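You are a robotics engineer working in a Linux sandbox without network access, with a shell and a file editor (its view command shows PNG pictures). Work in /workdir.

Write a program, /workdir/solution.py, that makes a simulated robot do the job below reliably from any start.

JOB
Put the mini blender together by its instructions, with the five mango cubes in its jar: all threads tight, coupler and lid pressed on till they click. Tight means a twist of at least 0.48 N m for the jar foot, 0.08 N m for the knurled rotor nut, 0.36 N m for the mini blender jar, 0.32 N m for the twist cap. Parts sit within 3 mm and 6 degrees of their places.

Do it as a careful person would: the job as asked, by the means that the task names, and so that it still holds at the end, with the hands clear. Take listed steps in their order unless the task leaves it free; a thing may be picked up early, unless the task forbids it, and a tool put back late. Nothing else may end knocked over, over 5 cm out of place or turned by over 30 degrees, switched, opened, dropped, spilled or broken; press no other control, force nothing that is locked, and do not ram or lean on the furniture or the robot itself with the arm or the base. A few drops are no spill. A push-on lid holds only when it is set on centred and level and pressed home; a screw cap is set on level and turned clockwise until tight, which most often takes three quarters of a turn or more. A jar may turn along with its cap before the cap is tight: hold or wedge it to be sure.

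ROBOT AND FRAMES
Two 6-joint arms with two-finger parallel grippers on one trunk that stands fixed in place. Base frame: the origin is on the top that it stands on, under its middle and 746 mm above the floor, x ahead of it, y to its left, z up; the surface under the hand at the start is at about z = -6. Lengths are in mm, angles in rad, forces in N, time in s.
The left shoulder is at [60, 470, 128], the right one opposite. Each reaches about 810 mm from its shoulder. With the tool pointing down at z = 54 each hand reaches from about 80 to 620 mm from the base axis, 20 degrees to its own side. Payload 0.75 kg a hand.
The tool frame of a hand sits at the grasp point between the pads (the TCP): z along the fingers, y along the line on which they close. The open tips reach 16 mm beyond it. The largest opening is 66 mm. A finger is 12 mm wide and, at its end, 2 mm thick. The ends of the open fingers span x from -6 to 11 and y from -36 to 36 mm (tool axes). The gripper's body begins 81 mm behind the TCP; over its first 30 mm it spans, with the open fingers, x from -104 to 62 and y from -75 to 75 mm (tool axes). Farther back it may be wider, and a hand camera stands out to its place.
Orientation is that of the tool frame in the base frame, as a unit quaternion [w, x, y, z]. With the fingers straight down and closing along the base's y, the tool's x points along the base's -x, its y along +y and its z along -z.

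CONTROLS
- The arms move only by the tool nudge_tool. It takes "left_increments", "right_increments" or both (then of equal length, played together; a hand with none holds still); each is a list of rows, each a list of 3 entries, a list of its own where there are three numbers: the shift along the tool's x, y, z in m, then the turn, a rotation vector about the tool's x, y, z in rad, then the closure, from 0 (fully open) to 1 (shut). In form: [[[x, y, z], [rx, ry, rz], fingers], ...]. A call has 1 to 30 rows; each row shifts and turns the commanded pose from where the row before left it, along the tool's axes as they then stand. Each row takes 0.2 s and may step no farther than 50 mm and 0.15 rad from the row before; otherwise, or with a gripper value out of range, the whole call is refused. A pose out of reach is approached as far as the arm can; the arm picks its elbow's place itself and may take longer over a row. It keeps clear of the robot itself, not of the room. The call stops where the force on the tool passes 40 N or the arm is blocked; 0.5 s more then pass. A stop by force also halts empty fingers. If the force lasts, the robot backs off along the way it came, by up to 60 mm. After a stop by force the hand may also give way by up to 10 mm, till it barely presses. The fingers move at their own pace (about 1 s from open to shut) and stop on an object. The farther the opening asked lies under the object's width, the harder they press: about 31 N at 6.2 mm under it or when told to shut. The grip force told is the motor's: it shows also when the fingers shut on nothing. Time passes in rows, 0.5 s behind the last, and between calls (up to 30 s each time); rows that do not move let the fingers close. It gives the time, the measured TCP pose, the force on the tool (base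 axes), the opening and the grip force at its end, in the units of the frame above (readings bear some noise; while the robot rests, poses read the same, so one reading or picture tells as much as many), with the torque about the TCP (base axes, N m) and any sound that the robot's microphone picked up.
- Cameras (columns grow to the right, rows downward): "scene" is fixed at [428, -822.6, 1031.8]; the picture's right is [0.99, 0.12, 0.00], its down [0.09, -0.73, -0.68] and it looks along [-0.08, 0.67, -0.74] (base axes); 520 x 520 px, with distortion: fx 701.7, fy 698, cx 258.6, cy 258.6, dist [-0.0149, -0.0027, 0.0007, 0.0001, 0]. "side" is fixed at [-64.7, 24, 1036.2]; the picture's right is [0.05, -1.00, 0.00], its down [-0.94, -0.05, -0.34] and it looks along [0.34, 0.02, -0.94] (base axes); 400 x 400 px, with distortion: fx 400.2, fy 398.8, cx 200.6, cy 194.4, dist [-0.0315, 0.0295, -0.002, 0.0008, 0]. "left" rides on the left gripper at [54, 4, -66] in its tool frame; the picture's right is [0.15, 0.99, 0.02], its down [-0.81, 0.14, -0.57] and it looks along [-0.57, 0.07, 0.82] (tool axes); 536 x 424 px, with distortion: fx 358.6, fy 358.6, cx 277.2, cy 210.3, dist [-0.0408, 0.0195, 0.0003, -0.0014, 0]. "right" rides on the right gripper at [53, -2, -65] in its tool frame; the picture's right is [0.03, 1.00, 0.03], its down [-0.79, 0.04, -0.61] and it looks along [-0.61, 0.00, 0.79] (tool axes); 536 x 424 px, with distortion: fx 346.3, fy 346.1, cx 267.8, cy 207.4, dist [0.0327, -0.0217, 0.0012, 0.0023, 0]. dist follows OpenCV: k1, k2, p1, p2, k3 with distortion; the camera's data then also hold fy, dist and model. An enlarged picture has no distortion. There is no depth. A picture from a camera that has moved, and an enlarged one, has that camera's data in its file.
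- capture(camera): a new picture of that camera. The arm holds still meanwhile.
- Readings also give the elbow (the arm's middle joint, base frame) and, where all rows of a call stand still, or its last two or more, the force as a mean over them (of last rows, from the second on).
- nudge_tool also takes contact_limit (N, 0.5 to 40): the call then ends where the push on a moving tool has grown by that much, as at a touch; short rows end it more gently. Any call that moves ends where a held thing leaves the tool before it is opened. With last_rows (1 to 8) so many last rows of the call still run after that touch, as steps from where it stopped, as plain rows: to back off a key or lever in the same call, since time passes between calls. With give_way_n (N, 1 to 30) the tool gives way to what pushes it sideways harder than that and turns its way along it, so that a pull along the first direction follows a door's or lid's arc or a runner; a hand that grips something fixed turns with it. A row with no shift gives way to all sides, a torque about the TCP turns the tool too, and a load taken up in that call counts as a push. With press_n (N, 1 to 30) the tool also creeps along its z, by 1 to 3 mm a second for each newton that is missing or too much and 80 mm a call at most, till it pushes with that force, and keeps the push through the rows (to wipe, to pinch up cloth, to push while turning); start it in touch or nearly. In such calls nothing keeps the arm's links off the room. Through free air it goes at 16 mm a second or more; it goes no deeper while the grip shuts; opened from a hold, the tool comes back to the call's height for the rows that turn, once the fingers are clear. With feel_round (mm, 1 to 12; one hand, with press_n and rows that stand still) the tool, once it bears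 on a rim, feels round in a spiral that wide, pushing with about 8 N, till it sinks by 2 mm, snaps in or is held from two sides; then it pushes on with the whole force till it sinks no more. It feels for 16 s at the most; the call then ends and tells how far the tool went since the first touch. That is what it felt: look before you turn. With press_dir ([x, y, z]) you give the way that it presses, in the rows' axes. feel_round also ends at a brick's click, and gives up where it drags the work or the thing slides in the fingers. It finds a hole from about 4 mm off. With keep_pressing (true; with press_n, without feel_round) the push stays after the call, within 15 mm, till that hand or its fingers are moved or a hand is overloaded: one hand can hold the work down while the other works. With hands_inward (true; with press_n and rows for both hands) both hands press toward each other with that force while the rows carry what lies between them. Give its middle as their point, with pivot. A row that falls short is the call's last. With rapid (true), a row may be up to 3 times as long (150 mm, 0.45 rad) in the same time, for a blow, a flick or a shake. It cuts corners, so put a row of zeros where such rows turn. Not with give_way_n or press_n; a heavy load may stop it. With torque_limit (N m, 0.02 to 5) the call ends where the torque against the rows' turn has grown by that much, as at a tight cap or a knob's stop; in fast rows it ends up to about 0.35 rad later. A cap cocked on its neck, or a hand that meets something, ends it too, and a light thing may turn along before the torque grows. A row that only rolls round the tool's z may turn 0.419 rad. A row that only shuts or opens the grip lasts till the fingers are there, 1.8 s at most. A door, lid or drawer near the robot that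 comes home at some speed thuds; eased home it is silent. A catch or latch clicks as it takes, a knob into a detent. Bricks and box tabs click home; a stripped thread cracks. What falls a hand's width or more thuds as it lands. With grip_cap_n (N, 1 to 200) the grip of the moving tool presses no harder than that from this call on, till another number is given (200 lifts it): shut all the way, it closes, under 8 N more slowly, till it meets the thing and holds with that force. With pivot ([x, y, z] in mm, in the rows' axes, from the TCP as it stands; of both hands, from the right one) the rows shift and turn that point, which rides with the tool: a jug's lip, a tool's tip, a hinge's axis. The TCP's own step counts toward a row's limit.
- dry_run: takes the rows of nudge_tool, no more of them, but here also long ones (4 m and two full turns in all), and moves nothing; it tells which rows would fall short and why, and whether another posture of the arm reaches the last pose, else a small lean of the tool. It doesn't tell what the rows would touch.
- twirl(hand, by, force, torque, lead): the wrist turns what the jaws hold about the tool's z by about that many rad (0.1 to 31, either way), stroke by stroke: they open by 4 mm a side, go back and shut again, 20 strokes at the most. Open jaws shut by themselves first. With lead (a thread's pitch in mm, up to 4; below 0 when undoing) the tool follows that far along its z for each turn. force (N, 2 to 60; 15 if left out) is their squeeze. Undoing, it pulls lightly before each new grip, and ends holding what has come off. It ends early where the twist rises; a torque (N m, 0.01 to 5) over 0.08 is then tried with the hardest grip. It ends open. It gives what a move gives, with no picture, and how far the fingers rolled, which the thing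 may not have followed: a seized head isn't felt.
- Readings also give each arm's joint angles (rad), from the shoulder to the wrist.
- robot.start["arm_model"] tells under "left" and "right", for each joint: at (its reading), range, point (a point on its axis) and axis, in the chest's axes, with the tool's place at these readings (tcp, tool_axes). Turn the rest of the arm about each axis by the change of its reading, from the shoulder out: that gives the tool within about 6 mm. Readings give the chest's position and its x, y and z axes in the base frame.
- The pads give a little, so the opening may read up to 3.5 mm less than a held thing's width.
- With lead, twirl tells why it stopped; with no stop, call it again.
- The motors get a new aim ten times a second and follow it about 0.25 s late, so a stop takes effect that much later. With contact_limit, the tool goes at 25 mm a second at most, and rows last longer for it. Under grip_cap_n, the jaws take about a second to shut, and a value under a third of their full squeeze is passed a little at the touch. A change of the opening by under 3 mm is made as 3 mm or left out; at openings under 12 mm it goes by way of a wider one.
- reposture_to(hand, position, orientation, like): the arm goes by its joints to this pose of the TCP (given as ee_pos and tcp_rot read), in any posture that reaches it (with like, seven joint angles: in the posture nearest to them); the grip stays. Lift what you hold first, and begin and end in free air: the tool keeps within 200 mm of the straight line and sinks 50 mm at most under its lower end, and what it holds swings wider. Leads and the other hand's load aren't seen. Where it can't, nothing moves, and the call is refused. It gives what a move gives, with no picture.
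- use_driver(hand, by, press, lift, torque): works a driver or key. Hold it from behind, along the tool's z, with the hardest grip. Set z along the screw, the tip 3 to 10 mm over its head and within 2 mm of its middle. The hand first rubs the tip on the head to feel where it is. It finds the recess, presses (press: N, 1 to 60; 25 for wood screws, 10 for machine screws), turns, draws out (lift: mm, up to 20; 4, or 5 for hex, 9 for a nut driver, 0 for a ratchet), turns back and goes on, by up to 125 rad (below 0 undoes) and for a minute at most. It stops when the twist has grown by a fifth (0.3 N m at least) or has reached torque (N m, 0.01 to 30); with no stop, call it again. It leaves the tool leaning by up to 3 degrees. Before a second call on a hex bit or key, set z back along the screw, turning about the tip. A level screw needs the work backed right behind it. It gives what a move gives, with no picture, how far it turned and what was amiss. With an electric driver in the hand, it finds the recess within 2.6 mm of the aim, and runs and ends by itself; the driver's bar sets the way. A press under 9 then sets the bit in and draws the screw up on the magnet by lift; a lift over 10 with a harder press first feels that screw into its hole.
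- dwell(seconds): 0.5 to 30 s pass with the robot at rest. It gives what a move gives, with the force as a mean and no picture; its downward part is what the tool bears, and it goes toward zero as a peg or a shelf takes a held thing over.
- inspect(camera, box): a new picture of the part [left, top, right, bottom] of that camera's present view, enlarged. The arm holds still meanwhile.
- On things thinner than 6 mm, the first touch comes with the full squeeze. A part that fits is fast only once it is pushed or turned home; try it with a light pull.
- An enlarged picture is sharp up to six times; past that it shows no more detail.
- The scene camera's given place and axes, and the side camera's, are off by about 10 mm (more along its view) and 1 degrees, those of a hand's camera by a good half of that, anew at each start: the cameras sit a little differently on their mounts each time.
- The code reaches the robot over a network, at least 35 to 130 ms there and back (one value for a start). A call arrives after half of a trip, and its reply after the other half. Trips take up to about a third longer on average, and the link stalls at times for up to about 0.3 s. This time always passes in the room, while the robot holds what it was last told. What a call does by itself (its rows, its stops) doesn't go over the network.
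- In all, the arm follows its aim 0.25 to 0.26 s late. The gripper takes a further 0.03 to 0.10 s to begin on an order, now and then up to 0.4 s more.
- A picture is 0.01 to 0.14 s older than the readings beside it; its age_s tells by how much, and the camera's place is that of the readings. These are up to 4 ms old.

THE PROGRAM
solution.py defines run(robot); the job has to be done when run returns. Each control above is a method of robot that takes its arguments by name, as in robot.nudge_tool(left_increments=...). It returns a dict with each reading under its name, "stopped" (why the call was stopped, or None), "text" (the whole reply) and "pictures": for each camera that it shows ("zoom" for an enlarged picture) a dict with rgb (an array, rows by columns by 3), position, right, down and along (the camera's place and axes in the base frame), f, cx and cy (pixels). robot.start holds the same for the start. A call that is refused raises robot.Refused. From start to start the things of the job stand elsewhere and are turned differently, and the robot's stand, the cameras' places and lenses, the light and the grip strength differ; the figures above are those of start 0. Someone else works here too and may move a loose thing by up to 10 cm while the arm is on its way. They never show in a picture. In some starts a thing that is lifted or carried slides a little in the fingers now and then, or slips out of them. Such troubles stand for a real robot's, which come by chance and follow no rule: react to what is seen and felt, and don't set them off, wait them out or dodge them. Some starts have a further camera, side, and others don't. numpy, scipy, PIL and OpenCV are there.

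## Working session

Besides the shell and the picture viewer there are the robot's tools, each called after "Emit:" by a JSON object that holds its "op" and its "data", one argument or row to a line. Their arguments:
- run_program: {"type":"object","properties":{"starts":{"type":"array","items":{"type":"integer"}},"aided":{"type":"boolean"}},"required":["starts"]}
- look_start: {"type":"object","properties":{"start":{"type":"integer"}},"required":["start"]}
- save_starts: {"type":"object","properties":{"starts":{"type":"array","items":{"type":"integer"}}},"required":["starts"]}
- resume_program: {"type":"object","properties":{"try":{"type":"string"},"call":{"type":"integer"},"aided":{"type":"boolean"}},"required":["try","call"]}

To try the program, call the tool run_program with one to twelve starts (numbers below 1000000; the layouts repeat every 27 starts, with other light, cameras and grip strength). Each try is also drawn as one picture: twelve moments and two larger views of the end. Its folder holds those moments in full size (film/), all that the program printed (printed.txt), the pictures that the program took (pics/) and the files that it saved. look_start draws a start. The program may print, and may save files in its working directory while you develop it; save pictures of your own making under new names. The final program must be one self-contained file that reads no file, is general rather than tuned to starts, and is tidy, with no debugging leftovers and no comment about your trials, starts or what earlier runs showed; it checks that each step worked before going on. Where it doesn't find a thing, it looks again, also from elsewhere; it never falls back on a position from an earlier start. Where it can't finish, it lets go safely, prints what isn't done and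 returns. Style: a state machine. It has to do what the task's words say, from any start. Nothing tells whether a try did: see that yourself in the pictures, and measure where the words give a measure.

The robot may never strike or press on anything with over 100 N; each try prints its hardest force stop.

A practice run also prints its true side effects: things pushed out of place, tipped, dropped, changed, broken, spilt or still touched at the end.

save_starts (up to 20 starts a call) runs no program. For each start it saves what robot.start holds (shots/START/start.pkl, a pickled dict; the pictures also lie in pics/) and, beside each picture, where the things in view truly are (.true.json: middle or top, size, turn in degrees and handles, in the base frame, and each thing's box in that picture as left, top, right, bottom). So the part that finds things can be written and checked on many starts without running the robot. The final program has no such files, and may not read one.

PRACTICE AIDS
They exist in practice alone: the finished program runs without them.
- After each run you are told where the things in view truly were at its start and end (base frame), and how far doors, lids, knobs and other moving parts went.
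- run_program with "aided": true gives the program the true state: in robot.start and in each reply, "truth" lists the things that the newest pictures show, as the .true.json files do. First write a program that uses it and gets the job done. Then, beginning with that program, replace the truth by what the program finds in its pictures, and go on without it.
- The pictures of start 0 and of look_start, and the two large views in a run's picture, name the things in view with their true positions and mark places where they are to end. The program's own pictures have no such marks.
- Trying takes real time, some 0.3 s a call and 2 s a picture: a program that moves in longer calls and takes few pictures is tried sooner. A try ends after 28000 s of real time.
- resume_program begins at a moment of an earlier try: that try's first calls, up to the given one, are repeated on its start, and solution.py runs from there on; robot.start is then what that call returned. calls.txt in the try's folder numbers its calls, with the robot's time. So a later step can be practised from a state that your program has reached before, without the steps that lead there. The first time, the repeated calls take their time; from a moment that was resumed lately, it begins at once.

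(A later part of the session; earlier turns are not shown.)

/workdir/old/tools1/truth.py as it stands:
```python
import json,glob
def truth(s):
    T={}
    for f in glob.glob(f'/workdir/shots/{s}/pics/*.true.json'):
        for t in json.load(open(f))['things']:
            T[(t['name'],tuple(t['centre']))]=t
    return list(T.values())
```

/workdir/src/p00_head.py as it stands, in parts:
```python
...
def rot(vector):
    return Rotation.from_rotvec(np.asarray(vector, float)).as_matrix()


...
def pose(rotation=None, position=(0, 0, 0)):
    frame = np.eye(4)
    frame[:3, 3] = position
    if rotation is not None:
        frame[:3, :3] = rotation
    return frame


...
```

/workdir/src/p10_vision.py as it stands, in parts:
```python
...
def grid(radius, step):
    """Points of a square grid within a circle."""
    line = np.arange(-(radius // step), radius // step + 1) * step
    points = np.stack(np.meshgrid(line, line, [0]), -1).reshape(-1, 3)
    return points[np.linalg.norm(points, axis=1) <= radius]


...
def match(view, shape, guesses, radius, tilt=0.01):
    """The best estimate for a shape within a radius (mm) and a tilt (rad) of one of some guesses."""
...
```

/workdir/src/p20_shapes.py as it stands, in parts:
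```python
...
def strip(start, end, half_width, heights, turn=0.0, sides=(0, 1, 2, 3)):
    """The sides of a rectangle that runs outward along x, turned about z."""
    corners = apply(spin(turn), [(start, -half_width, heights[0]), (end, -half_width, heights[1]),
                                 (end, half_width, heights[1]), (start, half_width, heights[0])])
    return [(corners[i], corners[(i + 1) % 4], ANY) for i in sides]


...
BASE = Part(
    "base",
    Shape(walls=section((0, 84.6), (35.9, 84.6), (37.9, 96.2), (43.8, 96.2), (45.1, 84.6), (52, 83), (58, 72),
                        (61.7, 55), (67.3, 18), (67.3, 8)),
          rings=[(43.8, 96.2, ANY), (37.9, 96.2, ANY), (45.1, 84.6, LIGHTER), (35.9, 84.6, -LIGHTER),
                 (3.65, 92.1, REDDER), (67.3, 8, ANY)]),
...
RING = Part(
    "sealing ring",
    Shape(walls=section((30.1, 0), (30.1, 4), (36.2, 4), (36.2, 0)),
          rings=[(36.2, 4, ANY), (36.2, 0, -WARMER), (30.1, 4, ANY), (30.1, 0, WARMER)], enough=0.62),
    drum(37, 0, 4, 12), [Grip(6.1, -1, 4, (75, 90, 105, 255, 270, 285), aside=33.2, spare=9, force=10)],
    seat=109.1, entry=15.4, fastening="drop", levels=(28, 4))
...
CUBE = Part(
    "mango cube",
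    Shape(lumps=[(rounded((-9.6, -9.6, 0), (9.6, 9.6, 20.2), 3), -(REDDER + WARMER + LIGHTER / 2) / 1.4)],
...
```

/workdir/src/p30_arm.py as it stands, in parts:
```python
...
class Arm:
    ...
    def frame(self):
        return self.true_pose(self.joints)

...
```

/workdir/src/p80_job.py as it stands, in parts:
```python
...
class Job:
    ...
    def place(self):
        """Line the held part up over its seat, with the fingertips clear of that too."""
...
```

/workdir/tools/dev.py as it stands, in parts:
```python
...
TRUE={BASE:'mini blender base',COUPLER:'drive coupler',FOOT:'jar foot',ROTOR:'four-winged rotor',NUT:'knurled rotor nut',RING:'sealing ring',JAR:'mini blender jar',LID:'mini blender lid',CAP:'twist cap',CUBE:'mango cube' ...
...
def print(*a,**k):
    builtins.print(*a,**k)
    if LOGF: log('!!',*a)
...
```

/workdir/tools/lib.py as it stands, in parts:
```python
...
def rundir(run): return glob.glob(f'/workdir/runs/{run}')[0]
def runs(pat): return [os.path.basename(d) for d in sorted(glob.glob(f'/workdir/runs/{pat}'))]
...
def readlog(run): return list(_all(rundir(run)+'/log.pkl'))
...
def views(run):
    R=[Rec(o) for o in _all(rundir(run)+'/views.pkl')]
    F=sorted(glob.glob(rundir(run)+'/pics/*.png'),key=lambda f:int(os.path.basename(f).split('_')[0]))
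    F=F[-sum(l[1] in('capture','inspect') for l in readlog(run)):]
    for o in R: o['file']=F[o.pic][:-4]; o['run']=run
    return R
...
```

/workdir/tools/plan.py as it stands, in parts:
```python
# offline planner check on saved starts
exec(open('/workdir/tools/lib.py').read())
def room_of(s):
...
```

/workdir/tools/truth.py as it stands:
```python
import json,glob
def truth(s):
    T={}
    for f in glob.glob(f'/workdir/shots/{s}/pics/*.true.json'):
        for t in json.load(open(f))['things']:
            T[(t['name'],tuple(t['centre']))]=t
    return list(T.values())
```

View /tmp/m.png

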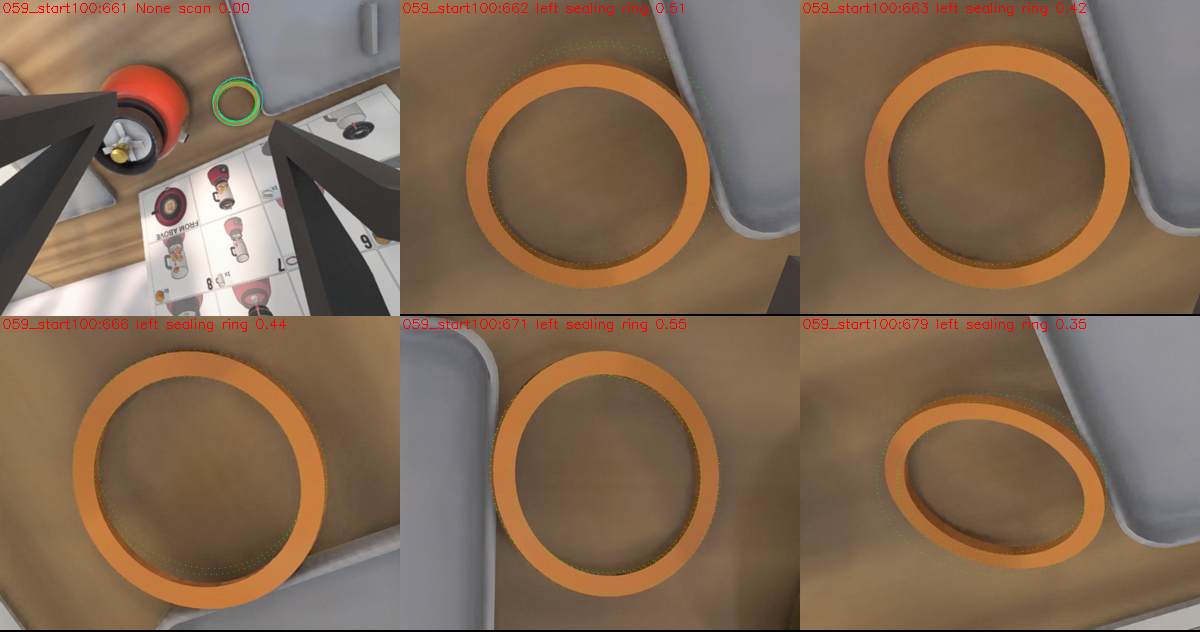

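```bash
cd /workdir && cat src/p00_head.py src/p10_vision.py
```

```text
"""Assemble the mini blender with two arms, guided by the hand cameras."""
from copy import copy
from functools import lru_cache
from itertools import product
from typing import NamedTuple

import cv2
import numpy as np
from scipy.linalg import block_diag
from scipy.spatial import ConvexHull
from scipy.spatial.transform import Rotation

HANDS = ("left", "right")
X_AXIS, Y_AXIS, UP = np.eye(3)


# ---------------------------------------------------------------- geometry (mm, rad)

def rot(vector):
    return Rotation.from_rotvec(np.asarray(vector, float)).as_matrix()


def rotvec(matrix):
    return Rotation.from_matrix(matrix).as_rotvec()


def unit(vector):
    return vector / (np.linalg.norm(vector, axis=-1, keepdims=True) + 1e-12)


def wrap(angle, period=2 * np.pi):
    return (angle + period / 2) % period - period / 2


def bearing(vector):
    return np.arctan2(vector[1], vector[0])


def heading(angle):
    return np.array([np.cos(angle), np.sin(angle), 0.0])


def pose(rotation=None, position=(0, 0, 0)):
    frame = np.eye(4)
    frame[:3, 3] = position
    if rotation is not None:
        frame[:3, :3] = rotation
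    return frame


def inverse(frame):
    return pose(frame[:3, :3].T, -frame[:3, :3].T @ frame[:3, 3])


def apply(frame, points):
    return np.asarray(points, float) @ frame[:3, :3].T + frame[:3, 3]


def shift(x=0.0, y=0.0, z=0.0):
    return pose(None, (x, y, z))


def spin(angle):
    return pose(rot(angle * UP))


def motion(twist):
    """The small motion with this shift and rotation vector."""
    return pose(rot(twist[3:]), twist[:3])


def twist_of(frame):
    return np.r_[frame[:3, 3], rotvec(frame[:3, :3])]


def swing(start, end):
    """The shortest rotation that takes one direction to another."""
    normal = np.cross(start, end)
    return rot(unit(normal) * np.arctan2(np.linalg.norm(normal), start @ end))


def turned(frame, centre, angle):
    """A pose turned clockwise about the upright axis through a point."""
    return shift(*centre) @ spin(-angle) @ shift(*-centre) @ frame


def raised(frame, height):
    return shift(z=height) @ frame


def apart(first, second):
    """The level distance between two points."""
    return np.hypot(first[0] - second[0], first[1] - second[1])


def ball(centre, radius):
    return centre + radius * np.vstack([np.eye(3), -np.eye(3)])


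def tilt_of(frame):
    return np.arccos(np.clip(frame[2, 2], -1, 1))


def upright(frame):
    return pose(swing(frame[:3, 2], UP) @ frame[:3, :3], frame[:3, 3])


# ---------------------------------------------------------------- fitting shapes to pictures

# What an edge looks like: the colour channel that grows across it, from inside to outside.
LIGHTER, REDDER, WARMER = np.eye(3)
ANY = np.zeros(3)
OPPONENT = np.array([[1 / 3, 1, 0.5], [1 / 3, -1, 0.5], [1 / 3, 0, -1]], np.float32)


class View:
    """A picture with its camera; frame is where the camera is believed to be."""

    def __init__(self, picture):
        self.rgb = picture["rgb"]
        axes = np.array([picture["right"], picture["down"], picture["along"]]).T
        self.frame = pose(rot(rotvec(axes)), picture["position"])
        self.focal = np.array([picture["f"], picture.get("fy", picture["f"])])
        self.centre = np.array([picture["cx"], picture["cy"]])
        self.dist = np.asarray(picture.get("dist", np.zeros(5)), float)
        self.size = np.array(self.rgb.shape[1::-1])
        self.blockers = []                  # bodies that hide things, with their poses
        self.colours = self.rgb.astype(np.float32) + 20
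        self._blurred = {}

    @property
    def eye(self):
        return self.frame[:3, 3]

    def pixels(self, points):
        local = (points - self.eye) @ self.frame[:3, :3]
        depth = np.maximum(local[..., 2], 1.0)
        x, y = local[..., 0] / depth, local[..., 1] / depth
        k1, k2, p1, p2, k3 = self.dist
        r2 = np.minimum(x * x + y * y, 2.0)
        gain = 1 + r2 * (k1 + r2 * (k2 + r2 * k3))
        flat = [x * gain + 2 * p1 * x * y + p2 * (r2 + 2 * x * x),
                y * gain + 2 * p2 * x * y + p1 * (r2 + 2 * y * y)]
        return np.stack(flat, -1) * self.focal + self.centre

    def on_level(self, pixel, height):
        """Where the ray through a pixel meets a level plane."""
        flat = (np.asarray(pixel, float) - self.centre) / self.focal
        flat = cv2.undistortPoints(flat.reshape(1, 1, 2), np.eye(3), self.dist).ravel()
        ray = self.frame[:3, :3] @ np.r_[flat, 1]
        return self.eye + ray * (height - self.eye[2]) / ray[2]

    def density(self, point):
        """Pixels per millimetre at a point."""
        return self.focal[0] / max((point - self.eye) @ self.frame[:3, 2], 30.0)

    def holds(self, pixels, margin=2):
        within = (pixels > margin) & (pixels < self.size - 1 - margin)
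        return within[..., 0] & within[..., 1]

    def sees(self, points):
        clear = self.holds(self.pixels(points))
        for body, frame in self.blockers:
            back = inverse(frame)
            clear &= ~body.hides(apply(back, points), apply(back, self.eye))
        return clear

    def sample(self, pixels, blur):
        """The colour channels at an array of pixels (rows by columns by 2)."""
        step = round(2 * np.log2(max(blur, 0.7)))
        if step not in self._blurred:
            self._blurred[step] = cv2.GaussianBlur(self.colours, (0, 0), 2 ** (step / 2))
        return cv2.remap(self._blurred[step], np.clip(pixels, -9, 9999).astype(np.float32), None,
                         cv2.INTER_LINEAR, borderMode=cv2.BORDER_REPLICATE)


class Block:
    """A convex body: the planes of its faces, and points spread over its skin."""

    def __init__(self, corners, margin=0.0):
        hull = ConvexHull(corners)
        self.faces = np.unique(hull.equations.round(6), axis=0) - [0, 0, 0, margin]
        pairs = {tuple(sorted((face[k], face[k - 1]))) for face in hull.simplices for k in range(3)}
        self.skin = np.vstack([np.linspace(start, end, int(np.linalg.norm(end - start) / 14) + 2)
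                               for start, end in hull.points[sorted(pairs), :]])

    def hides(self, points, eye):
        outside = points @ self.faces[:, :3].T + self.faces[:, 3]
        rate = (eye - points) @ self.faces[:, :3].T + 1e-9
        enter = np.where(rate < 0, -outside / rate, 0).max(1)
        leave = np.where(rate > 0, -outside / rate, 1).min(1)
        return np.maximum(enter, 0) < leave


def silhouette(corners, eye, count=64):
    """Points and tangents along the outline of a convex body."""
    ray = unit(eye - corners.mean(0))
    flat = (corners - eye) @ swing(UP, ray)
    flat = flat[:, :2] / -flat[:, 2:]
    order = ConvexHull(flat).vertices
    order = np.r_[order, order[0]]
    way = np.r_[0, np.linalg.norm(np.diff(flat[order], axis=0), axis=1).cumsum()]
    share, index = np.modf(np.interp((np.arange(count) + 0.5) / count * way[-1], way, np.arange(len(way))))
    start, end = corners[order[index.astype(int)]], corners[order[index.astype(int) + 1]]
    return start + share[:, None] * (end - start), unit(end - start)


class Shape(NamedTuple):
    """The edges of a part that stands on its origin, with z up.

    walls:    (r, z, r, z) stretches of its round section, which hide edges behind them
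    rings:    (r, z, look) circles
    flanks:   (r, z, r, z, look) stretches of wall whose outline shows
    lines:    (start, end, look) straight edges; outside is to their right, seen from above
    rods:     (start, end, radius, look) round bars whose outline shows
    lumps:    (corners, look) convex bodies whose outline shows
    period:   the turn after which it looks the same again, unless it is round
    enough:   the share of its edges that a picture has to bear out
    vague:    by how much its radius may seem larger or smaller
    faint:    the contrast at which an edge counts half
    blur:     over how many pixels the picture's grain is evened out
    """

    walls: tuple = ()
    rings: tuple = ()
    flanks: tuple = ()
    lines: tuple = ()
    rods: tuple = ()
    lumps: tuple = ()
    period: float = 0.0
    enough: float = 0.55
    vague: float = 0.12
    faint: float = 0.008
    scale: float = 1.0
    blur: float = 1.0

    def sized(self, scale):
        return self._replace(scale=scale)

    def hides(self, points, eye):
        points, eye = points / self.scale, eye / self.scale
        hidden = np.zeros(len(points), bool)
        ray = unit(eye - points)
        for r0, z0, r1, z1 in self.walls:
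            z1 += 1e-3 * (z1 == z0)
            slope = (r1 - r0) / (z1 - z0)
            radius, growth = r0 + slope * (points[:, 2] - z0), slope * ray[:, 2]
            a = (ray[:, :2] ** 2).sum(1) - growth ** 2 + 1e-12
            b = (points[:, :2] * ray[:, :2]).sum(1) - radius * growth
            square = b * b - a * ((points[:, :2] ** 2).sum(1) - radius ** 2)
            for sign in (-1, 1):
                way = (-b + sign * np.sqrt(np.abs(square))) / a
                z = points[:, 2] + way * ray[:, 2]
                hidden |= (square > 0) & (way > 0.8) & ((z - z0) * (z - z1) <= 0)
        return hidden

    def edges(self, eye):
        """Points on the edges seen from the eye: positions, tangents, looks and edge numbers."""
        lines, near = list(self.lines), eye / self.scale
        pieces = [(*silhouette(corners, near), look) for corners, look in self.lumps]
        for r, z, look in self.rings:
            angle = np.linspace(0, 2 * np.pi, int(np.clip(20 * np.sqrt(r), 24, 130)), endpoint=False)
            cos, sin = np.cos(angle), np.sin(angle)
            pieces.append((np.c_[r * cos, r * sin, z + 0 * cos], np.c_[-sin, cos, 0 * cos], look))
        for r0, z0, r1, z1, look in self.flanks:
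            ratio = (r0 + (r1 - r0) * (near[2] - z0) / (z1 - z0)) / (np.hypot(*near[:2]) + 1e-9)
            for side in (-1, 1) if abs(ratio) < 0.8 else ():
                out = heading(bearing(near) + side * np.arccos(ratio))
                lines.append((*[r0 * out + z0 * UP, r1 * out + z1 * UP][::side], look))
        for start, end, radius, look in self.rods:
            out = radius * unit(np.cross(np.subtract(end, start), near - start))
            lines += [(start + out, end + out, look), (end - out, start - out, look)]
        for start, end, look in lines:
            run = np.subtract(end, start, dtype=float)
            count = int(np.clip(np.linalg.norm(run), 3, 24))
            along = (np.arange(count)[:, None] + 1) / (count + 1)
            pieces.append((start + along * run, np.tile(unit(run), (count, 1)), look))
        number = np.repeat(np.arange(len(pieces)), [len(piece[0]) for piece in pieces])
        points = np.vstack([piece[0] for piece in pieces]) * self.scale
        tangents = np.vstack([piece[1] for piece in pieces])
        looks = np.array([piece[2] for piece in pieces])[number]
        shown = ~self.hides(points, eye)
        return points[shown], tangents[shown], looks[shown], number[shown]

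    @property
    def points(self):
        return self._replace(walls=()).edges(1e3 * UP)[0]

    @property
    def radius(self):
        return np.hypot(*self.points[:, :2].T).max()

    def turns(self, step):
        """Turns about z that try all the ways it can stand, moving its edges by about this step."""
        count = int(self.period * self.radius / step) + 1
        return [spin(self.period * k / count) for k in range(count)]


class Trace:
    """The visible edges of a shape at a pose, as they fall in a view."""

    def __init__(self, view, shape, frame, most=2000):
        edges = shape.edges(apply(inverse(frame), view.eye))
        shown = view.sees(apply(frame, edges[0]))
        thinned = np.flatnonzero(shown)[::shown.sum() // most + 1]
        self.local, tangents, self.looks, self.number = (column[thinned] for column in edges)
        self.view, self.frame, self.share = view, frame, shown.sum() / max(len(shown), 1)
        self.points = apply(frame, self.local)
        self.pixels = view.pixels(self.points)
        ahead = unit(view.pixels(apply(frame, self.local + 0.1 * tangents)) - self.pixels)
        self.normals = np.c_[-ahead[:, 1], ahead[:, 0]]

    def rates(self):
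        """How far each edge point moves outward in the picture per unit of the shape's twist."""
        steps = [axis + 0 * self.local for axis in np.eye(3)] + [np.cross(axis, self.local) for axis in np.eye(3)]
        moved = self.view.pixels(apply(self.frame, self.local + 1e-3 * np.array(steps)))
        return 1e3 * ((moved - self.pixels) * self.normals).sum(2).T

    def contrast(self, change):
        """The strength of colour changes (edge points by any by 3) as each edge expects them."""
        signed = np.einsum("nkc,nc->nk", change, self.looks)
        return np.where(self.looks.any(1)[:, None], signed, np.sqrt(np.einsum("nkc,nkc->nk", change, change)))

    def nearest_edges(self, reach, faint, blur):
        """For each point the offset of the likeliest edge within reach (px), and its weight."""
        step = max(blur, reach / 10)
        offsets = np.arange(-round(reach / step) - 2, round(reach / step) + 3) * step
        colours = self.view.sample(self.pixels[:, None] + offsets[:, None] * self.normals[:, None], step)
        change = np.gradient(colours, axis=1) / colours.mean(1, keepdims=True) @ OPPONENT * max(1, 1 / step)
        mixed = 2 * change
        for way in (-1, 1):
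            joined = np.roll(self.number, way) == self.number
            mixed += np.where(joined[:, None, None], np.roll(change, way, 0), change)
        strength = self.contrast(mixed / 4)
        before, here, after = strength[:, :-2], strength[:, 1:-1], strength[:, 2:]
        merit = np.sqrt(np.maximum(here, 0)) * (here >= before) * (here >= after)
        merit *= np.exp(-(offsets[1:-1] / reach) ** 2)
        best = np.arange(len(merit)), merit.argmax(1)
        bend = np.maximum(2 * here[best] - before[best] - after[best], 1e-9)
        fine = np.clip((after[best] - before[best]) / (2 * bend), -0.5, 0.5)
        weight = (merit[best] > 0) * here[best] ** 2 / (here[best] ** 2 + faint ** 2)
        return offsets[1:-1][best[1]] + fine * step, weight

    def agreement(self, shifts, blur, faint):
        """How well the edges match the picture (up to 1) with the shape moved by each shift."""
        pixels = self.view.pixels(self.points[:, None] + shifts)
        across = self.normals[:, None] * max(blur, 1.0)
        along = across[..., ::-1] * [1, -1]
        ratios = (self.view.sample(pixels + way, blur) / self.view.sample(pixels - way, blur) for way in (across, along))
        out, side = (self.contrast(np.log(ratio) @ OPPONENT) / 2 for ratio in ratios)
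        match = (out * np.abs(out) - side ** 2 * ~self.looks.any(1)[:, None]) / (out ** 2 + side ** 2 + faint ** 2)
        return (match * self.view.holds(pixels)).mean(0)


class Estimate:
    """A pose, and the covariance of its shift and turn along the base's axes."""

    def __init__(self, frame, doubt, support=0.0):
        self.frame = frame
        self.doubt = np.diag(np.square(doubt, dtype=float)) if np.ndim(doubt) == 1 else doubt
        self.support = support              # the share of edges that bear it out

    @property
    def place(self):
        return self.frame[:3, 3]

    def agrees(self, other):
        """Whether another estimate may be of the same place."""
        between = other.place - self.place
        return between @ np.linalg.solve((self.doubt + other.doubt)[:3, :3] + np.eye(3), between) < 14

    def refined(self, other):
        """This estimate and another one together; the turn about z is the other's."""
        lean = swing(self.frame[:3, 2], other.frame[:3, 2])
        gain = self.doubt @ np.linalg.inv(self.doubt + other.doubt)
        step = gain @ np.r_[other.place - self.place, rotvec(lean)]
        frame = pose(rot(step[3:] * [1, 1, 0]) @ lean.T @ other.frame[:3, :3], self.place + step[:3])
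        return Estimate(frame, self.doubt - gain @ self.doubt, max(self.support, other.support))


def unseen(guess):
    """An estimate that tells nothing."""
    return Estimate(guess, [1e3] * 6)


def fused(own, other, offset=1.2):
    """Two arms' estimates of the same things together; the other's may all be off by about this offset."""
    weights = [np.linalg.inv((mine.doubt + theirs.doubt)[:3, :3]) for mine, theirs in zip(own, other)]
    pull = sum(weight @ (mine.place - theirs.place) for weight, mine, theirs in zip(weights, own, other))
    across = shift(*np.linalg.solve(sum(weights) + np.eye(3) / offset ** 2, pull))
    return [mine.refined(Estimate(across @ theirs.frame, theirs.doubt, theirs.support))
            for mine, theirs in zip(own, other)]


def rotated(doubt, axes):
    return block_diag(axes, axes) @ doubt @ block_diag(axes, axes).T


def fit(view, shape, guess, spread, reach=3.0, anchor=None):
    """Pull a shape onto the edges within reach (mm); spread is how far its twist may stray from the anchor.

    Returns its pose, the information matrix of that, the share of edges found, and the edges."""
    frame, anchor = guess, guess if anchor is None else anchor
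    prior = np.diag(1 / np.square(spread))
    for remaining in (1, 0.8, 0.6, 0.4, 0.25, 0.15, 0, 0):
        trace = Trace(view, shape, frame)
        if len(trace.points) < 20 or trace.share < 0.2:
            return guess, np.zeros((6, 6)), 0.0, trace
        density = view.density(trace.points.mean(0))
        span = max(remaining * reach * density, 0.5 * density, 4 * shape.blur)
        offset, weight = trace.nearest_edges(span, shape.faint, shape.blur)
        rates, strayed, step = trace.rates(), twist_of(inverse(anchor) @ frame), np.zeros(6)
        for width in (1.0, 0.6, 0.4, 0.3):
            agree = weight / (1 + ((offset - rates @ step) / (width * span)) ** 2) ** 2
            weighted = rates.T * agree / (0.5 * span) ** 2
            step = np.linalg.solve(weighted @ rates + prior, weighted @ offset - prior @ strayed)
        frame = frame @ motion(step)
    return frame, weighted @ rates, np.mean(weight * (np.abs(offset - rates @ step) < 0.4 * span)), trace


def grid(radius, step):
    """Points of a square grid within a circle."""
    line = np.arange(-(radius // step), radius // step + 1) * step
    points = np.stack(np.meshgrid(line, line, [0]), -1).reshape(-1, 3)
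    return points[np.linalg.norm(points, axis=1) <= radius]


def search(view, shape, guesses, shifts, step, faint=0.01, count=3):
    """The best few poses among the guesses moved by the shifts, with their scores."""
    found = []
    for guess in guesses:
        trace = Trace(view, shape, guess, 160)
        if len(trace.points) < 12:
            continue
        blur = 0.6 * step * view.density(trace.points.mean(0))
        likely = shifts
        if len(shifts) > 1000:
            likely = shifts[np.argsort(-Trace(view, shape, guess, 24).agreement(shifts, blur, faint))[:1000]]
        scores = trace.agreement(likely, blur, faint)
        found += [(scores[k], shift(*likely[k]) @ guess) for k in np.argsort(-scores)[:8 * count]]
    best = []
    for score, frame in sorted(found, key=lambda item: -item[0]):
        if len(best) < count and all(np.linalg.norm((frame - other)[:3, 3]) > 2.5 * step for _, other in best):
            best.append((score, frame))
    return best


def match(view, shape, guesses, radius, tilt=0.01):
    """The best estimate for a shape within a radius (mm) and a tilt (rad) of one of some guesses."""
    guess, spread = guesses[0], [radius, radius, radius, tilt, tilt, 0.15 if shape.period else 1e-4]
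    ray = unit(apply(guess, shape.points.mean(0)) - view.eye)
    fits, starts, span = [fit(view, shape, guess, spread, 1.5)], guesses, radius
    while span > 1.4:
        step = max(span / 10, 0.4)
        starts = [shift(*depth * span * ray) @ start for start in starts for depth in (-0.5, 0, 0.5)]
        for _, start in search(view, shape, starts, grid(span, step) @ swing(UP, ray).T, step, count=4):
            anchor = min(guesses, key=lambda other: np.abs(other - start)[:3, :3].sum())
            fits += [fit(view, shape, start, spread, reach * step, anchor) for reach in (1.5, 4)]
        frame, information, support, trace = max(fits, key=lambda found: found[2])
        starts, span = [frame], span / 4
    if not support:
        return Estimate(guess, spread)
    doubt = 4 * np.linalg.inv(information + np.diag(1 / np.square(spread)))
    lever, height = np.eye(6), trace.local[:, 2].mean()
    lever[0, 4], lever[1, 3] = -height, height
    doubt = rotated(doubt + lever @ np.diag([0.3, 0.3, 0.4, 0.004, 0.004, 0.01]) ** 2 @ lever.T, frame[:3, :3])
    misjudged_size = (frame[:3, 3] - view.eye) * shape.vague / np.median(np.hypot(*trace.local[:, :2].T))
    doubt[:3, :3] += np.outer(misjudged_size, misjudged_size)
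    return Estimate(frame, doubt, support)
```

```bash
cd /workdir && cat src/p30_arm.py src/p40_survey.py; sed -n 80,120p tools/dev.py; cat tools/lib.py
```

```text
# ---------------------------------------------------------------- the arms

FLANGE = np.array([[0, 0, 1], [0, 1, 0], [-1, 0, 0]], float)        # tool axes on the last link
STIFFNESS = np.array([70, 235, 235, 70, 70, 9.5])                   # N m per rad
LOWEST = np.array([-2.3, -1.8, 0.3, -1.5, 0.2, -2.98])              # the joint angles that are used
HIGHEST = np.array([2.3, -0.1, 2.75, 1.5, 2.18, 2.98])
TRUST_IN_STRAIN = np.array([0, 0.5, 0.4, 0.3, 0.3, 0])
STILL = [0.0, 0.0, 0.0]


class Trouble(Exception):
    """A step did not go as it should."""


class Link:
    """The robot and its newest readings."""

    def __init__(self, robot):
        self.robot = robot
        self.readings = {key: value for key, value in robot.start.items() if key != "pictures"}
        self.heard = ""

    def call(self, control, **arguments):
        try:
            reply = getattr(self.robot, control)(**arguments)
        except self.robot.Refused as refusal:
            raise Trouble(f"{control} was refused: {refusal}") from None
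        self.readings.update({key: value for key, value in reply.items() if key != "pictures"})
        self.heard += " ".join(str(value) for key, value in reply.items() if "sound" in key or "heard" in key)
        return reply


class Arm:
    """One arm. Its joint angles are those that the motors report; poses are where the tool truly is."""

    def __init__(self, link, name):
        self.link, self.name = link, name
        model = link.readings["arm_model"][name]
        shoulder, elbow, wrist = np.array(model["point"])[[1, 3, 5]]
        self.shoulder = shoulder + link.readings["chest position"]
        self.lengths = np.linalg.norm([elbow - shoulder, wrist - elbow, model["tcp"] - wrist], axis=1)
        self.errors = np.zeros(9)           # of the six joints' zeros and of the shoulder's place
        self.aim = self.joints              # where the joints would come to rest in free air
        self.departure = self.joints        # where they stood before the last move
        self.side = np.zeros(6)             # the way each joint was last driven
        self.lead = np.zeros(6)             # how far the command lies beyond the aim, to push
        self.jaws = OPENING                 # the opening asked for
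        self.load = np.zeros((0, 3))        # points on the skin of what it carries
        self.ran_into_something = False

    def reading(self, what):
        return np.array(self.link.readings[f"{self.name}_{what}"], float)

    @property
    def read_pose(self):
        rotation = Rotation.from_quat(np.roll(self.reading("tcp_rot"), -1)).as_matrix()
        return pose(rotation, self.reading("ee_pos"))

    @property
    def joints(self):
        return self.backward(self.read_pose)

    @property
    def frame(self):
        return self.true_pose(self.joints)

    @property
    def opening(self):
        return float(self.reading("opening"))

    @property
    def skin(self):
        blocks = HAND_BODY + fingers(round(self.opening)) + fingers(round(self.jaws))
        return np.vstack([block.skin for block in blocks] + [self.load])

    def bodies(self):
        frame = self.frame
        return [(block, frame) for block in fingers(self.opening) + HAND_BODY]

    def links(self, joints):
        """The frame behind each joint."""
        frames, frame = [], shift(*self.shoulder)
        turns = rot(np.array([UP, Y_AXIS, Y_AXIS, X_AXIS, Y_AXIS, X_AXIS]) * joints[:, None])
        for turn, length in zip(turns, (0, 0, self.lengths[0], self.lengths[1], 0, self.lengths[2])):
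            frame = frame @ pose(turn, (length, 0, 0))
            frames.append(frame)
        return frames

    def forward(self, joints):
        return self.links(joints)[-1] @ pose(FLANGE)

    def backward(self, frame, least_elbow=0.0):
        """Joint angles for a pose, elbow up, or for the nearest pose with the elbow bent enough."""
        upper, fore, hand = self.lengths
        wrist = frame[:3, 3] - hand * frame[:3, 2] - self.shoulder
        elbow = np.arccos(np.clip((wrist @ wrist - upper ** 2 - fore ** 2) / (2 * upper * fore), -1, 1))
        elbow = max(elbow, least_elbow)
        pitch = -np.arctan2(wrist[2], np.hypot(*wrist[:2]))
        pitch -= np.arctan2(fore * np.sin(elbow), upper + fore * np.cos(elbow))
        rest = (rot(bearing(wrist) * UP) @ rot((pitch + elbow) * Y_AXIS)).T @ frame[:3, :3] @ FLANGE.T
        return np.array([bearing(wrist), pitch, elbow, np.arctan2(rest[1, 0], -rest[2, 0]),
                         np.arccos(np.clip(rest[0, 0], -1, 1)), np.arctan2(rest[0, 1], rest[0, 2])])

    def jacobian(self, joints, point):
        frames = self.links(joints)
        axes = np.array([frame[:3, k] for frame, k in zip(frames, (2, 1, 1, 0, 1, 0))])
        return np.vstack([np.cross(axes, point - np.array(frames)[:, :3, 3]).T, axes.T])

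    def true_pose(self, joints, errors=None):
        errors = self.errors if errors is None else errors
        return shift(*errors[6:]) @ self.forward(joints + errors[:6])

    def joints_for(self, frame):
        return np.clip(self.backward(shift(*-self.errors[6:]) @ frame, LOWEST[2]) - self.errors[:6], LOWEST, HIGHEST)

    def leeway(self, frame):
        """How far (rad) a pose keeps the joints from their ends and from awkward postures."""
        joints = self.joints_for(frame)
        elbow_out = np.cos(joints[1]) * np.sin(joints[0]) * np.sign(self.shoulder[1])
        return min(np.minimum(joints - LOWEST, HIGHEST - joints).min() - 0.07, 0.18 - elbow_out)

    @staticmethod
    def overhang(joints):
        """The lever (m) with which the arm weighs on its shoulder."""
        return abs(0.306 * np.cos(joints[1]) + 0.2 * np.cos(joints[1] + joints[2]))

    def slack(self, joints):
        """How far each joint sags, and how far its friction holds it back."""
        load = self.overhang(joints)
        return (np.array([0, 0.002 + 0.038 * load, 0.009, 0, 0, 0]),
                np.array([0.002, 0.001 + 0.032 * load, 0.0065, 0.0028, 0.0028, 0.0028]))

    @property
    def command(self):
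        sag, play = self.slack(self.aim)
        return self.forward(self.aim - sag + self.side * play + self.lead)

    @property
    def strain(self):
        """The way in which each motor is felt to pull against its joint's friction, from -1 to 1."""
        joints = self.joints
        rates, load = self.jacobian(joints, self.links(joints)[4][:3, 3]), self.overhang(joints)
        torques = np.r_[self.reading("wrist_force") @ rates[:3, :3] / 1000, self.reading("torque") @ rates[3:, 3:]]
        return np.clip(([0, 1.7 * load, 0.1, 0, 0, 0] - torques) / [0.2, 0.6 + 3.4 * load, 1, 0.08, 0.23, 0.03], -1, 1)

    def anchor(self):
        """After a move through free air, take the joints to be where the command puts them."""
        reckoned = np.clip(self.side + (self.aim - self.joints) / self.slack(self.aim)[1], -1.3, 1.3)
        self.aim, self.side = self.joints, reckoned + TRUST_IN_STRAIN * (self.strain - reckoned)

    def send(self, path, rest=1, eager=1000.0, press=0.0, at=STILL, twist=0.0, **options):
        """Drive to these joint angles one after the other, pressing down (N) at a point and twisting (N m) clockwise.

        Returns why the arm stopped, if it did."""
        rows, closure, self.departure = [], float(1 - self.jaws / OPENING), self.joints
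        for joints in path:
            way = joints - self.aim
            torques = [0, 0, -press / 1000, 0, 0, -twist] @ self.jacobian(joints + self.errors[:6], at)
            more = torques / STIFFNESS - self.lead
            rates = [self.jacobian(via, self.forward(via)[:3, 3]) @ (way + more)
                     for via in np.linspace(self.aim, joints, 3)]
            count = int((np.linalg.norm(np.reshape(rates, (-1, 2, 3)), axis=2) / [26, 0.1]).max()) + 1
            for _ in range(count):
                before, self.aim, self.lead = self.command, self.aim + way / count, self.lead + more / count
                self.side = np.clip(self.side + np.clip(eager * way, -1.3, 1.3),
                                    np.minimum(self.side, -1), np.maximum(self.side, 1))
                step = twist_of(inverse(before) @ self.command)
                rows.append([(step[:3] / 1000).tolist(), step[3:].tolist(), closure])
        rows += [[STILL, STILL, closure]] * rest
        for first in range(0, len(rows), 30):
            reply = self.link.call("nudge_tool", **{f"{self.name}_increments": rows[first:first + 30]}, **options)
            if reply["stopped"]:
                self.aim, self.lead, self.side = self.joints, np.zeros(6), np.divide(*self.slack(self.joints))
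                return reply["stopped"]
        return None

    def route(self, goals, step=26.0):
        """Joint angles along a way through some poses: straight where it is short, else round the shoulder."""
        path = [self.aim]
        for goal in goals:
            start, end = path[-1], self.joints_for(goal)
            begin, finish = self.true_pose(start)[:3, 3], self.true_pose(end)[:3, 3]
            count = int(max(np.linalg.norm(finish - begin) / step, np.abs(end - start).max() / 0.09) + 0.999)
            straight = [2] if apart(begin, finish) > 80 else [0, 1, 2]
            for share in np.arange(1, count + 1) / count:
                via = self.true_pose(start + share * (end - start))
                via[straight, 3] = (begin + share * (finish - begin))[straight]
                path.append(self.joints_for(via))
        return path[1:]

    def go(self, path, **options):
        """Drive along a way on which nothing should be met."""
        stopped = self.send(path, **options)
        self.ran_into_something = bool(stopped)
        if stopped:
            raise Trouble(stopped)

    def move(self, goal, step=26.0):
        self.go(self.route([goal], step))

    def miss(self, goal):
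        """The shift of the fingertips and the turn that would take the tool to a pose."""
        frame = self.frame
        return np.r_[apply(goal, TIP) - apply(frame, TIP), rotvec(goal[:3, :3] @ frame[:3, :3].T)]

    def settle(self, goal, across=0.6, height=1.5, turn=0.015, tries=10):
        """In free air, correct the tool's pose till it is within these bounds, reversing few joints."""
        bounds = np.array([across, across, height, turn, turn, turn])
        for _ in range(tries):
            self.anchor()
            miss = self.miss(goal) / bounds
            if max(np.hypot(*miss[:2]), abs(miss[2]), np.linalg.norm(miss[3:])) < 1:
                break
            if self.miss(goal)[2] < -3.5 and self.reading("wrist_force")[2] > 16:
                self.ran_into_something = True
                raise Trouble("the hand met something")
            rates = self.jacobian(self.aim, apply(goal, TIP)) / bounds[:, None]
            way = np.linalg.solve(rates, miss)
            moving = np.ones(6, bool)
            for joint in np.argsort(np.abs(way)):
                fewer = moving & (np.arange(6) != joint)
                trial = np.linalg.lstsq(rates * fewer, miss, rcond=None)[0]
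                if way[joint] * self.side[joint] < 0 and np.linalg.norm(rates @ trial - miss) < 0.6:
                    moving, way = fewer, trial
            self.go([self.aim + 0.4 * way, self.aim + 0.8 * way], rest=0)

    def relax(self):
        """Take the push off whatever the hand bears on, without moving."""
        self.send(np.linspace(self.aim, self.joints, 4)[1:], eager=0)

    def grip(self, opening, force=200):
        self.jaws = opening
        self.send([], rest=5, grip_cap_n=force)


# ---------------------------------------------------------------- the hand cameras and self-calibration

class Camera:
    """The camera that rides on an arm."""

    def __init__(self, arm, other_arm):
        self.arm, self.other_arm = arm, other_arm
        self.lens = View(arm.link.robot.start["pictures"][arm.name])
        self.given = inverse(arm.read_pose) @ self.lens.frame       # its pose in the tool frame, as told
        self.mount = self.given
        self.errors = np.zeros(6)
        self.joints = arm.joints                                    # at its last picture

    def place(self, joints, errors=None, arm_errors=None):
        return self.arm.true_pose(joints, arm_errors) @ motion(self.errors if errors is None else errors) @ self.mount

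    def covers(self, points, tool):
        """The share of some points that lie within its picture with the tool at a pose."""
        self.lens.frame = tool @ self.mount
        return self.lens.sees(points).mean()

    def look(self, points=None, margin=0.0, behind=()):
        """A new view: the whole picture, or the part around some points, enlarged."""
        if points is None:
            picture = self.arm.link.call("capture", camera=self.arm.name)["pictures"][self.arm.name]
        else:
            box = self.box(np.vstack([points + way for way in ball(0, margin)]))
            picture = self.arm.link.call("inspect", camera=self.arm.name, box=box)["pictures"]["zoom"]
        view = View(picture)
        self.joints = self.arm.backward(view.frame @ inverse(self.given))
        view.frame = self.place(self.joints)
        view.blockers = [*self.arm.bodies()[:2], *self.other_arm.bodies(), *behind]
        return view

    def box(self, points):
        self.lens.frame = self.place(self.arm.joints)
        size = self.lens.size
        pixels = np.clip(self.lens.pixels(points), 0, size)
        half = size / 2 * np.clip((np.ptp(pixels, axis=0) / size).max(), 1 / 6, 1)
        middle = np.clip((pixels.min(0) + pixels.max(0)) / 2, half, size - half)
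        return [int(round(edge)) for edge in np.r_[middle - half, middle + half]]

    def look_for(self, shape, guess, radius, tilt=0.01, any_turn=False, behind=()):
        """Where a shape is near a guess. If it is not seen there, the estimate has no support and tells nothing."""
        points, guesses = apply(guess, shape.points), [guess]
        if self.covers(points, self.arm.frame) > 0.25:
            if any_turn:
                points = apply(guess, drum(shape.radius, 0, shape.points[:, 2].max()))
                guesses = [guess @ turn for turn in shape.turns(max(3, radius / 4))]
            view = self.look(points, radius + 3, behind)
            found = match(view, shape, guesses, radius, tilt)
            #D seen(self, view, shape, guess, found, radius, tilt, any_turn)
            if found.support > shape.enough:
                return found
        return unseen(guess)

    def find_mount(self):
        """Place the camera by the outline of the open fingers; returns the covariance left, or None."""
        view = self.look()
        view.frame, view.blockers = self.given, []
        outline, spread = fingers_outline(self.arm.opening), np.array([5, 5, 8, 0.007, 0.007, 0.007])
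        depths = [shift(*depth * view.frame[:3, 2]) for depth in np.arange(-27, 28, 3)]
        starts = search(view, outline, depths, grid(18, 1) @ view.frame[:3, :3].T, 1, 0.03, 6)
        fits = [fit(view, outline, start, spread, anchor=np.eye(4)) for _, start in starts]
        frame, information, support, _ = max(fits, key=lambda found: found[2])
        #D log('mount', self.arm.name, round(support, 2), frame[:3, 3]); draw(view, [(outline, frame)], 'mount')
        if support < 0.88:
            return None
        self.mount = inverse(frame) @ self.given
        return np.linalg.inv(information / 4 + np.diag(spread ** -2.0)) + np.diag([0.3, 0.1, 0.3, 0, 0, 0]) ** 2


class Survey:
    """Least squares over sightings of upright parts, for the errors of the arms and cameras,
    the size of the parts and the places where they stand."""

    def __init__(self, arms):
        self.sightings, self.slots = [], {}
        self.values, self.expected, self.prior = np.zeros(0), np.zeros(0), np.zeros((0, 0))
        self.unknown("scale", [1.0], np.diag([0.025]) ** 2)
        for arm in arms:
            self.unknown(arm, np.zeros(9), np.diag([0.014, 0.008, 0.01, 0.05, 0.05, 0.05, 3, 3, 2]) ** 2)

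    def unknown(self, key, value, covariance):
        self.slots[key] = len(self.values) + np.arange(len(value))
        self.values, self.expected = np.r_[self.values, value], np.r_[self.expected, value]
        self.prior = block_diag(self.prior, np.linalg.inv(covariance))

    def __getitem__(self, key):
        return self.values[self.slots[key]]

    @property
    def scale(self):
        return self["scale"][0]

    @staticmethod
    def misfit(sighting, values):
        """How far a sighted part is from standing upright at its landmark."""
        seen = sighting["seen"]
        camera = sighting["camera"].place(sighting["joints"], values[4:10], values[10:])
        frame = camera @ pose(seen[:3, :3], seen[:3, 3] * values[0])
        return np.r_[frame[:3, 3] - values[1:4], -frame[1, 2], frame[0, 2]]

    def linearise(self, sighting):
        values = self.values[sighting["slots"]]
        here = self.misfit(sighting, values)
        sighting["rates"] = np.array([self.misfit(sighting, values + 1e-5 * axis) - here
                                      for axis in np.eye(len(values))]).T / 1e-5

    def add(self, landmark, camera, found):
        """Take in what a camera has just seen; False if it does not agree with the sightings so far."""
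        if landmark not in self.slots:
            self.unknown(landmark, found.place, np.eye(3) * 100 ** 2)
        seen, noise = inverse(camera.place(camera.joints)) @ found.frame, found.doubt[:5, :5]
        slots = np.concatenate([self.slots[key] for key in ("scale", landmark, camera, camera.arm)])
        sighting = dict(camera=camera, joints=camera.joints, slots=slots, weight=np.linalg.inv(noise),
                        seen=pose(seen[:3, :3], seen[:3, 3] / self.scale))
        self.linearise(sighting)
        doubt = np.linalg.inv(self.normal_equations()[0])[np.ix_(slots, slots)]
        misfit = self.misfit(sighting, self.values[slots])
        if misfit @ np.linalg.solve(sighting["rates"] @ doubt @ sighting["rates"].T + noise, misfit) > 40:
            return False
        self.sightings.append(sighting)
        self.solve()
        self.linearise(sighting)
        return True

    def normal_equations(self):
        matrix, pull = self.prior.copy(), self.prior @ (self.expected - self.values)
        for sighting in self.sightings:
            slots, rates = sighting["slots"], sighting["rates"]
            misfit = self.misfit(sighting, self.values[slots])
            weight = sighting["weight"] / np.sqrt(1 + misfit @ sighting["weight"] @ misfit / 10)
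            matrix[np.ix_(slots, slots)] += rates.T @ weight @ rates
            pull[slots] -= rates.T @ weight @ misfit
        return matrix, pull

    def solve(self):
        for _ in range(4):
            self.values = self.values + np.linalg.solve(*self.normal_equations())
        for key in self.slots:
            if isinstance(key, (Arm, Camera)):
                key.errors = self[key]


        job,state=_U(open(f'/workdir/runs/{RESUME[0]}/ck/{RESUME[1]}.pkl','rb')).load()
        if FIX: state=FIX(job) or state
    else:
        job,state=Job(SPY),'calibrate'
        for p in SKIP: job.to_do.remove(p)
    try: job.work(getattr(job,state))
    except Done: pass
    except Exception: log(traceback.format_exc()); raise
import sys,glob,pickle,json,os,time
import numpy as np
for _f in sorted(glob.glob('/workdir/src/p[0-9]*.py'))+['/workdir/tools/dev.py']: exec(compile(open(_f).read(),_f,'exec'))
sys.path.insert(0,'/workdir/tools')
from truth import truth
from PIL import Image
SC=[1.036,0.99,0.975,1.,0.986,1.026,0.964,1.008,0.997,0.997,0.966,0.966,1.031,0.975,1.031,1.031,1.011,0.986,0.966,0.984,1.017,0.994,1.017,1.01,1.023,1.017,0.982]
def load(f):
    p=json.load(open(f+'.json')); p['rgb']=np.array(Image.open(f+'.png').convert('RGB')); return p
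def overlay(view,items,k=1,crop=None,text='',gamma=.75):
    im=cv2.resize(((view.rgb/255.)**gamma*255).astype(np.uint8),None,fx=k,fy=k,interpolation=cv2.INTER_CUBIC); P=[]
    for (shape,frame),col in zip(items,[(0,255,0),(0,255,255),(255,0,255),(255,255,0)]*29):
        t=Trace(view,shape,frame); p=(t.pixels+.5)*k-.5; P.append(p)
        for x,y in np.round(p).astype(int): im[y:y+1+(k>1),x:x+1+(k>1)]=col
    if crop and len(np.vstack(P)):
        P=np.vstack(P); c=(P.min(0)+P.max(0))/2; r=np.ptp(P,axis=0).max()*.6+4
        M=np.array([[crop/2/r,0,crop/2-c[0]*crop/2/r],[0,crop/2/r,crop/2-c[1]*crop/2/r]])
        im=cv2.warpAffine(im,M,(crop,crop),flags=cv2.INTER_AREA)
    cv2.putText(im,text,(2,12),0,.42,(255,255,0))
    return im
def sheet(ims,cols,out='/tmp/m.png'):
    h=max(i.shape[0] for i in ims); w=max(i.shape[1] for i in ims); cols=min(cols,len(ims))
    W=np.zeros((h*((len(ims)+cols-1)//cols),w*cols,3),np.uint8)
    for k,i in enumerate(ims): W[h*(k//cols):h*(k//cols)+i.shape[0],w*(k%cols):w*(k%cols)+i.shape[1]]=i
    Image.fromarray(W).save(out)
def rundir(run): return glob.glob(f'/workdir/runs/{run}')[0]
def runs(pat): return [os.path.basename(d) for d in sorted(glob.glob(f'/workdir/runs/{pat}'))]
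def _all(f):
    f=open(f,'rb')
    while True:
        try: yield _U(f).load()
        except EOFError: return
def readlog(run): return list(_all(rundir(run)+'/log.pkl'))
def loadck(run,n): return _U(open(f'{rundir(run)}/ck/{n}.pkl','rb')).load()[0]
class Rec(dict):
    __getattr__=dict.get
    @property
    def view(o):
        v=View(load(o.file)); v.frame=o.frame
        for b,f in o.blockers:
            if isinstance(b,np.ndarray): B=Block.__new__(Block); B.faces=b; b=B
            v.blockers.append((b,f))
        return v
    @property
    def sh(o): return o.shape or o.kind.shape.sized(o.scale)
def views(run):
    R=[Rec(o) for o in _all(rundir(run)+'/views.pkl')]
    F=sorted(glob.glob(rundir(run)+'/pics/*.png'),key=lambda f:int(os.path.basename(f).split('_')[0]))
    F=F[-sum(l[1] in('capture','inspect') for l in readlog(run)):]
    for o in R: o['file']=F[o.pic][:-4]; o['run']=run
    return R
import re
def gauge(r): return np.array(re.findall(r'survey right.*off \[(.*?)\]',open(rundir(r)+'/dev.txt').read())[-1].split(),float)
```

```bash
cd /workdir && cat > tools/slips.py <<'E'
exec(open('/workdir/tools/lib.py').read())
tot=0
for run in runs(sys.argv[1]):
    f=rundir(run)+'/dev.txt'
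    if not os.path.exists(f): continue
    txt=open(f).read()
    ev=re.findall(r'\[(\d+)\] !! (.*?), (\w+): (.*(?:left the tool|no longer in the fingers).*)',txt)
    picks=len(re.findall(r'== .*:pick',txt)); tot+=picks
    if not ev: continue
    try: L=readlog(run)
    except Exception as e: continue
    for n,part,st,why in ev:
        n=int(n); name=[v for k,v in TRUE.items() if k.name==part][0]
        T=[(m,t) for m,_,_,r in L if n<=m<=n+25 for t in r.get('truth') or [] if t['name']==name]
        B=[t for m,_,_,r in L if m<=n for t in r.get('truth') or [] if t['name']==TRUE[BASE]]
        s=''
        if T and part!='mango cube':
            t=T[-1][1]; s=f"tilt {t['tilt']} z {t['foot_top_z']} rel {np.subtract(t['centre'],B[-1]['centre'])[:2]}"
        builtins.print(run,n,part,st,s,'|',open(rundir(run)+'/printed.txt').read().strip().split('\n')[-1][:40])
builtins.print(tot,'picks')
E
python3 tools/slips.py '0[3-5]*'
```

```text
052_start1 699 lid pick tilt 2 z [252.0, 287.0] rel [-1.  1.] | The blender is together.
052_start5 186 jar foot pick tilt 0 z [-2.0, 50.0] rel [ 76. 227.] | The blender is together.
052_start5 210 jar foot place tilt 1 z [117.0, 170.0] rel [-1.  1.] | The blender is together.
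052_start8 823 lid pick tilt 0 z [260.0, 291.0] rel [-1. -4.] | The blender is together.
053_start20 689 mango cube fill  | The blender is together.
053_start61 667 mango cube fill  | The blender is together.
059_start100 654 sealing ring place tilt 11 z [-3.0, 20.0] rel [ 68. 120.] | Not done: sealing ring, jar, mango cube,
059_start96 140 jar foot place tilt 0 z [-3.0, 48.0] rel [  9. 263.] | The blender is together.
059_start96 803 mango cube fill  | The blender is together.
904 picks
```

```bash
cd /workdir && cp -r src old/src059 && cat > /tmp/t1.py <<'E'
exec(open('/workdir/tools/lib.py').read())
V=[o for o in views('059_start100') if 655<o.n<731 and o.kind is RING]
for o in V:
    v=o.view; sh=o.sh
    out=[]
    for tilt in (0.2,0.3):
        t0=time.process_time()
        G=[o.guess@pose(rot(w)) for w in grid(tilt,0.21)]
        f=match(v,sh,G,8,tilt)
        out.append(f"{f.support:.2f} {f.place.round(1)} {np.degrees(f.frame[:2,2]).round(1)} {time.process_time()-t0:.1f}s")
    builtins.print(o.n,o.guess[:3,3].round(0),round(o.found.support,2),' | '.join(out))
E
python3 /tmp/t1.py
```

```text
662 [448. 172.  24.] 0.51 0.97 [456.  167.2   8.6] [ -1.6 -11. ] 0.5s | 0.97 [456.  167.2   8.6] [ -1.5 -11. ] 0.7s
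663 [458. 167.   2.] 0.42 0.96 [456.1 167.2   8.3] [ -1.7 -10.9] 0.5s | 0.95 [456.1 167.2   8.3] [ -1.7 -10.9] 0.7s
666 [453. 166.  14.] 0.44 0.96 [456.  168.3   8.5] [ -1.6 -11.3] 0.5s | 0.96 [456.  168.3   8.5] [ -1.6 -11.4] 0.7s
667 [451. 164.  19.] 0.4 0.96 [456.2 168.3   8.3] [ -1.7 -11.4] 0.5s | 0.96 [456.2 168.3   8.3] [ -1.7 -11.5] 0.7s
671 [454. 167.  -1.] 0.55 0.98 [454.3 167.6   8. ] [ -1.5 -11.4] 0.5s | 0.98 [454.3 167.6   8. ] [ -1.5 -11.4] 0.7s
672 [456. 173.  26.] 0.42 0.52 [456.4 172.4  27.2] [11.3 -7.8] 0.5s | 0.98 [454.3 167.6   8.3] [ -1.6 -11.6] 0.6s
678 [439. 180.  28.] 0.43 0.49 [441.1 179.1  26.9] [-1.3 -4.3] 0.4s | 0.99 [455.5 166.7   9.1] [ -1.8 -11. ] 0.6s
679 [455. 168.   7.] 0.35 1.00 [455.7 166.4   8.6] [ -1.8 -10.9] 0.4s | 1.00 [455.7 166.4   8.6] [ -1.8 -10.9] 0.6s
680 [451. 172.  12.] 0.37 0.99 [455.7 166.5   8.8] [ -1.9 -10.9] 0.4s | 0.99 [455.7 166.5   8.8] [ -1.8 -10.9] 0.6s
685 [455. 169.   5.] 0.53 0.97 [454.4 168.7   8.2] [ -0.9 -12. ] 0.4s | 0.97 [454.4 168.7   8.3] [ -0.8 -12.1] 0.6s
686 [454. 169.  10.] 0.53 0.96 [454.4 168.7   8.4] [ -0.8 -12. ] 0.4s | 0.96 [454.4 168.7   8.4] [ -0.8 -12.1] 0.6s
692 [439. 178.  27.] 0.37 0.49 [438.3 177.3  28.3] [-2.  -3.9] 0.5s | 0.99 [455.4 166.    9.2] [ -1.7 -10.8] 0.6s
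693 [455. 167.   6.] 0.39 0.99 [455.7 165.9   8.8] [ -1.8 -10.8] 0.4s | 0.99 [455.7 165.9   8.9] [ -1.8 -10.8] 0.6s
694 [451. 169.  10.] 0.37 0.99 [455.6 165.9   8.9] [ -1.8 -10.9] 0.5s | 0.99 [455.6 165.9   8.9] [ -1.8 -10.9] 0.6s
721 [456. 172.  11.] 0.49 0.99 [453.9 167.6   7.9] [ -1.5 -11.1] 0.4s | 0.99 [453.9 167.6   7.8] [ -1.5 -11.1] 0.6s
722 [459. 177.  21.] 0.5 0.51 [458.8 175.6  21.3] [ 2.  -2.7] 0.4s | 0.98 [453.9 167.6   7.9] [ -1.5 -11.1] 0.6s
723 [451. 164.  -6.] 0.39 0.99 [453.9 167.5   7.5] [ -1.6 -11. ] 0.4s | 0.99 [453.9 167.5   7.6] [ -1.6 -11. ] 0.6s
730 [434. 166.  30.] 0.39 0.55 [433.8 165.9  31. ] [-0.3 -6.4] 0.4s | 0.55 [434.  165.9  30.7] [-0.4 -6.4] 0.6s
```

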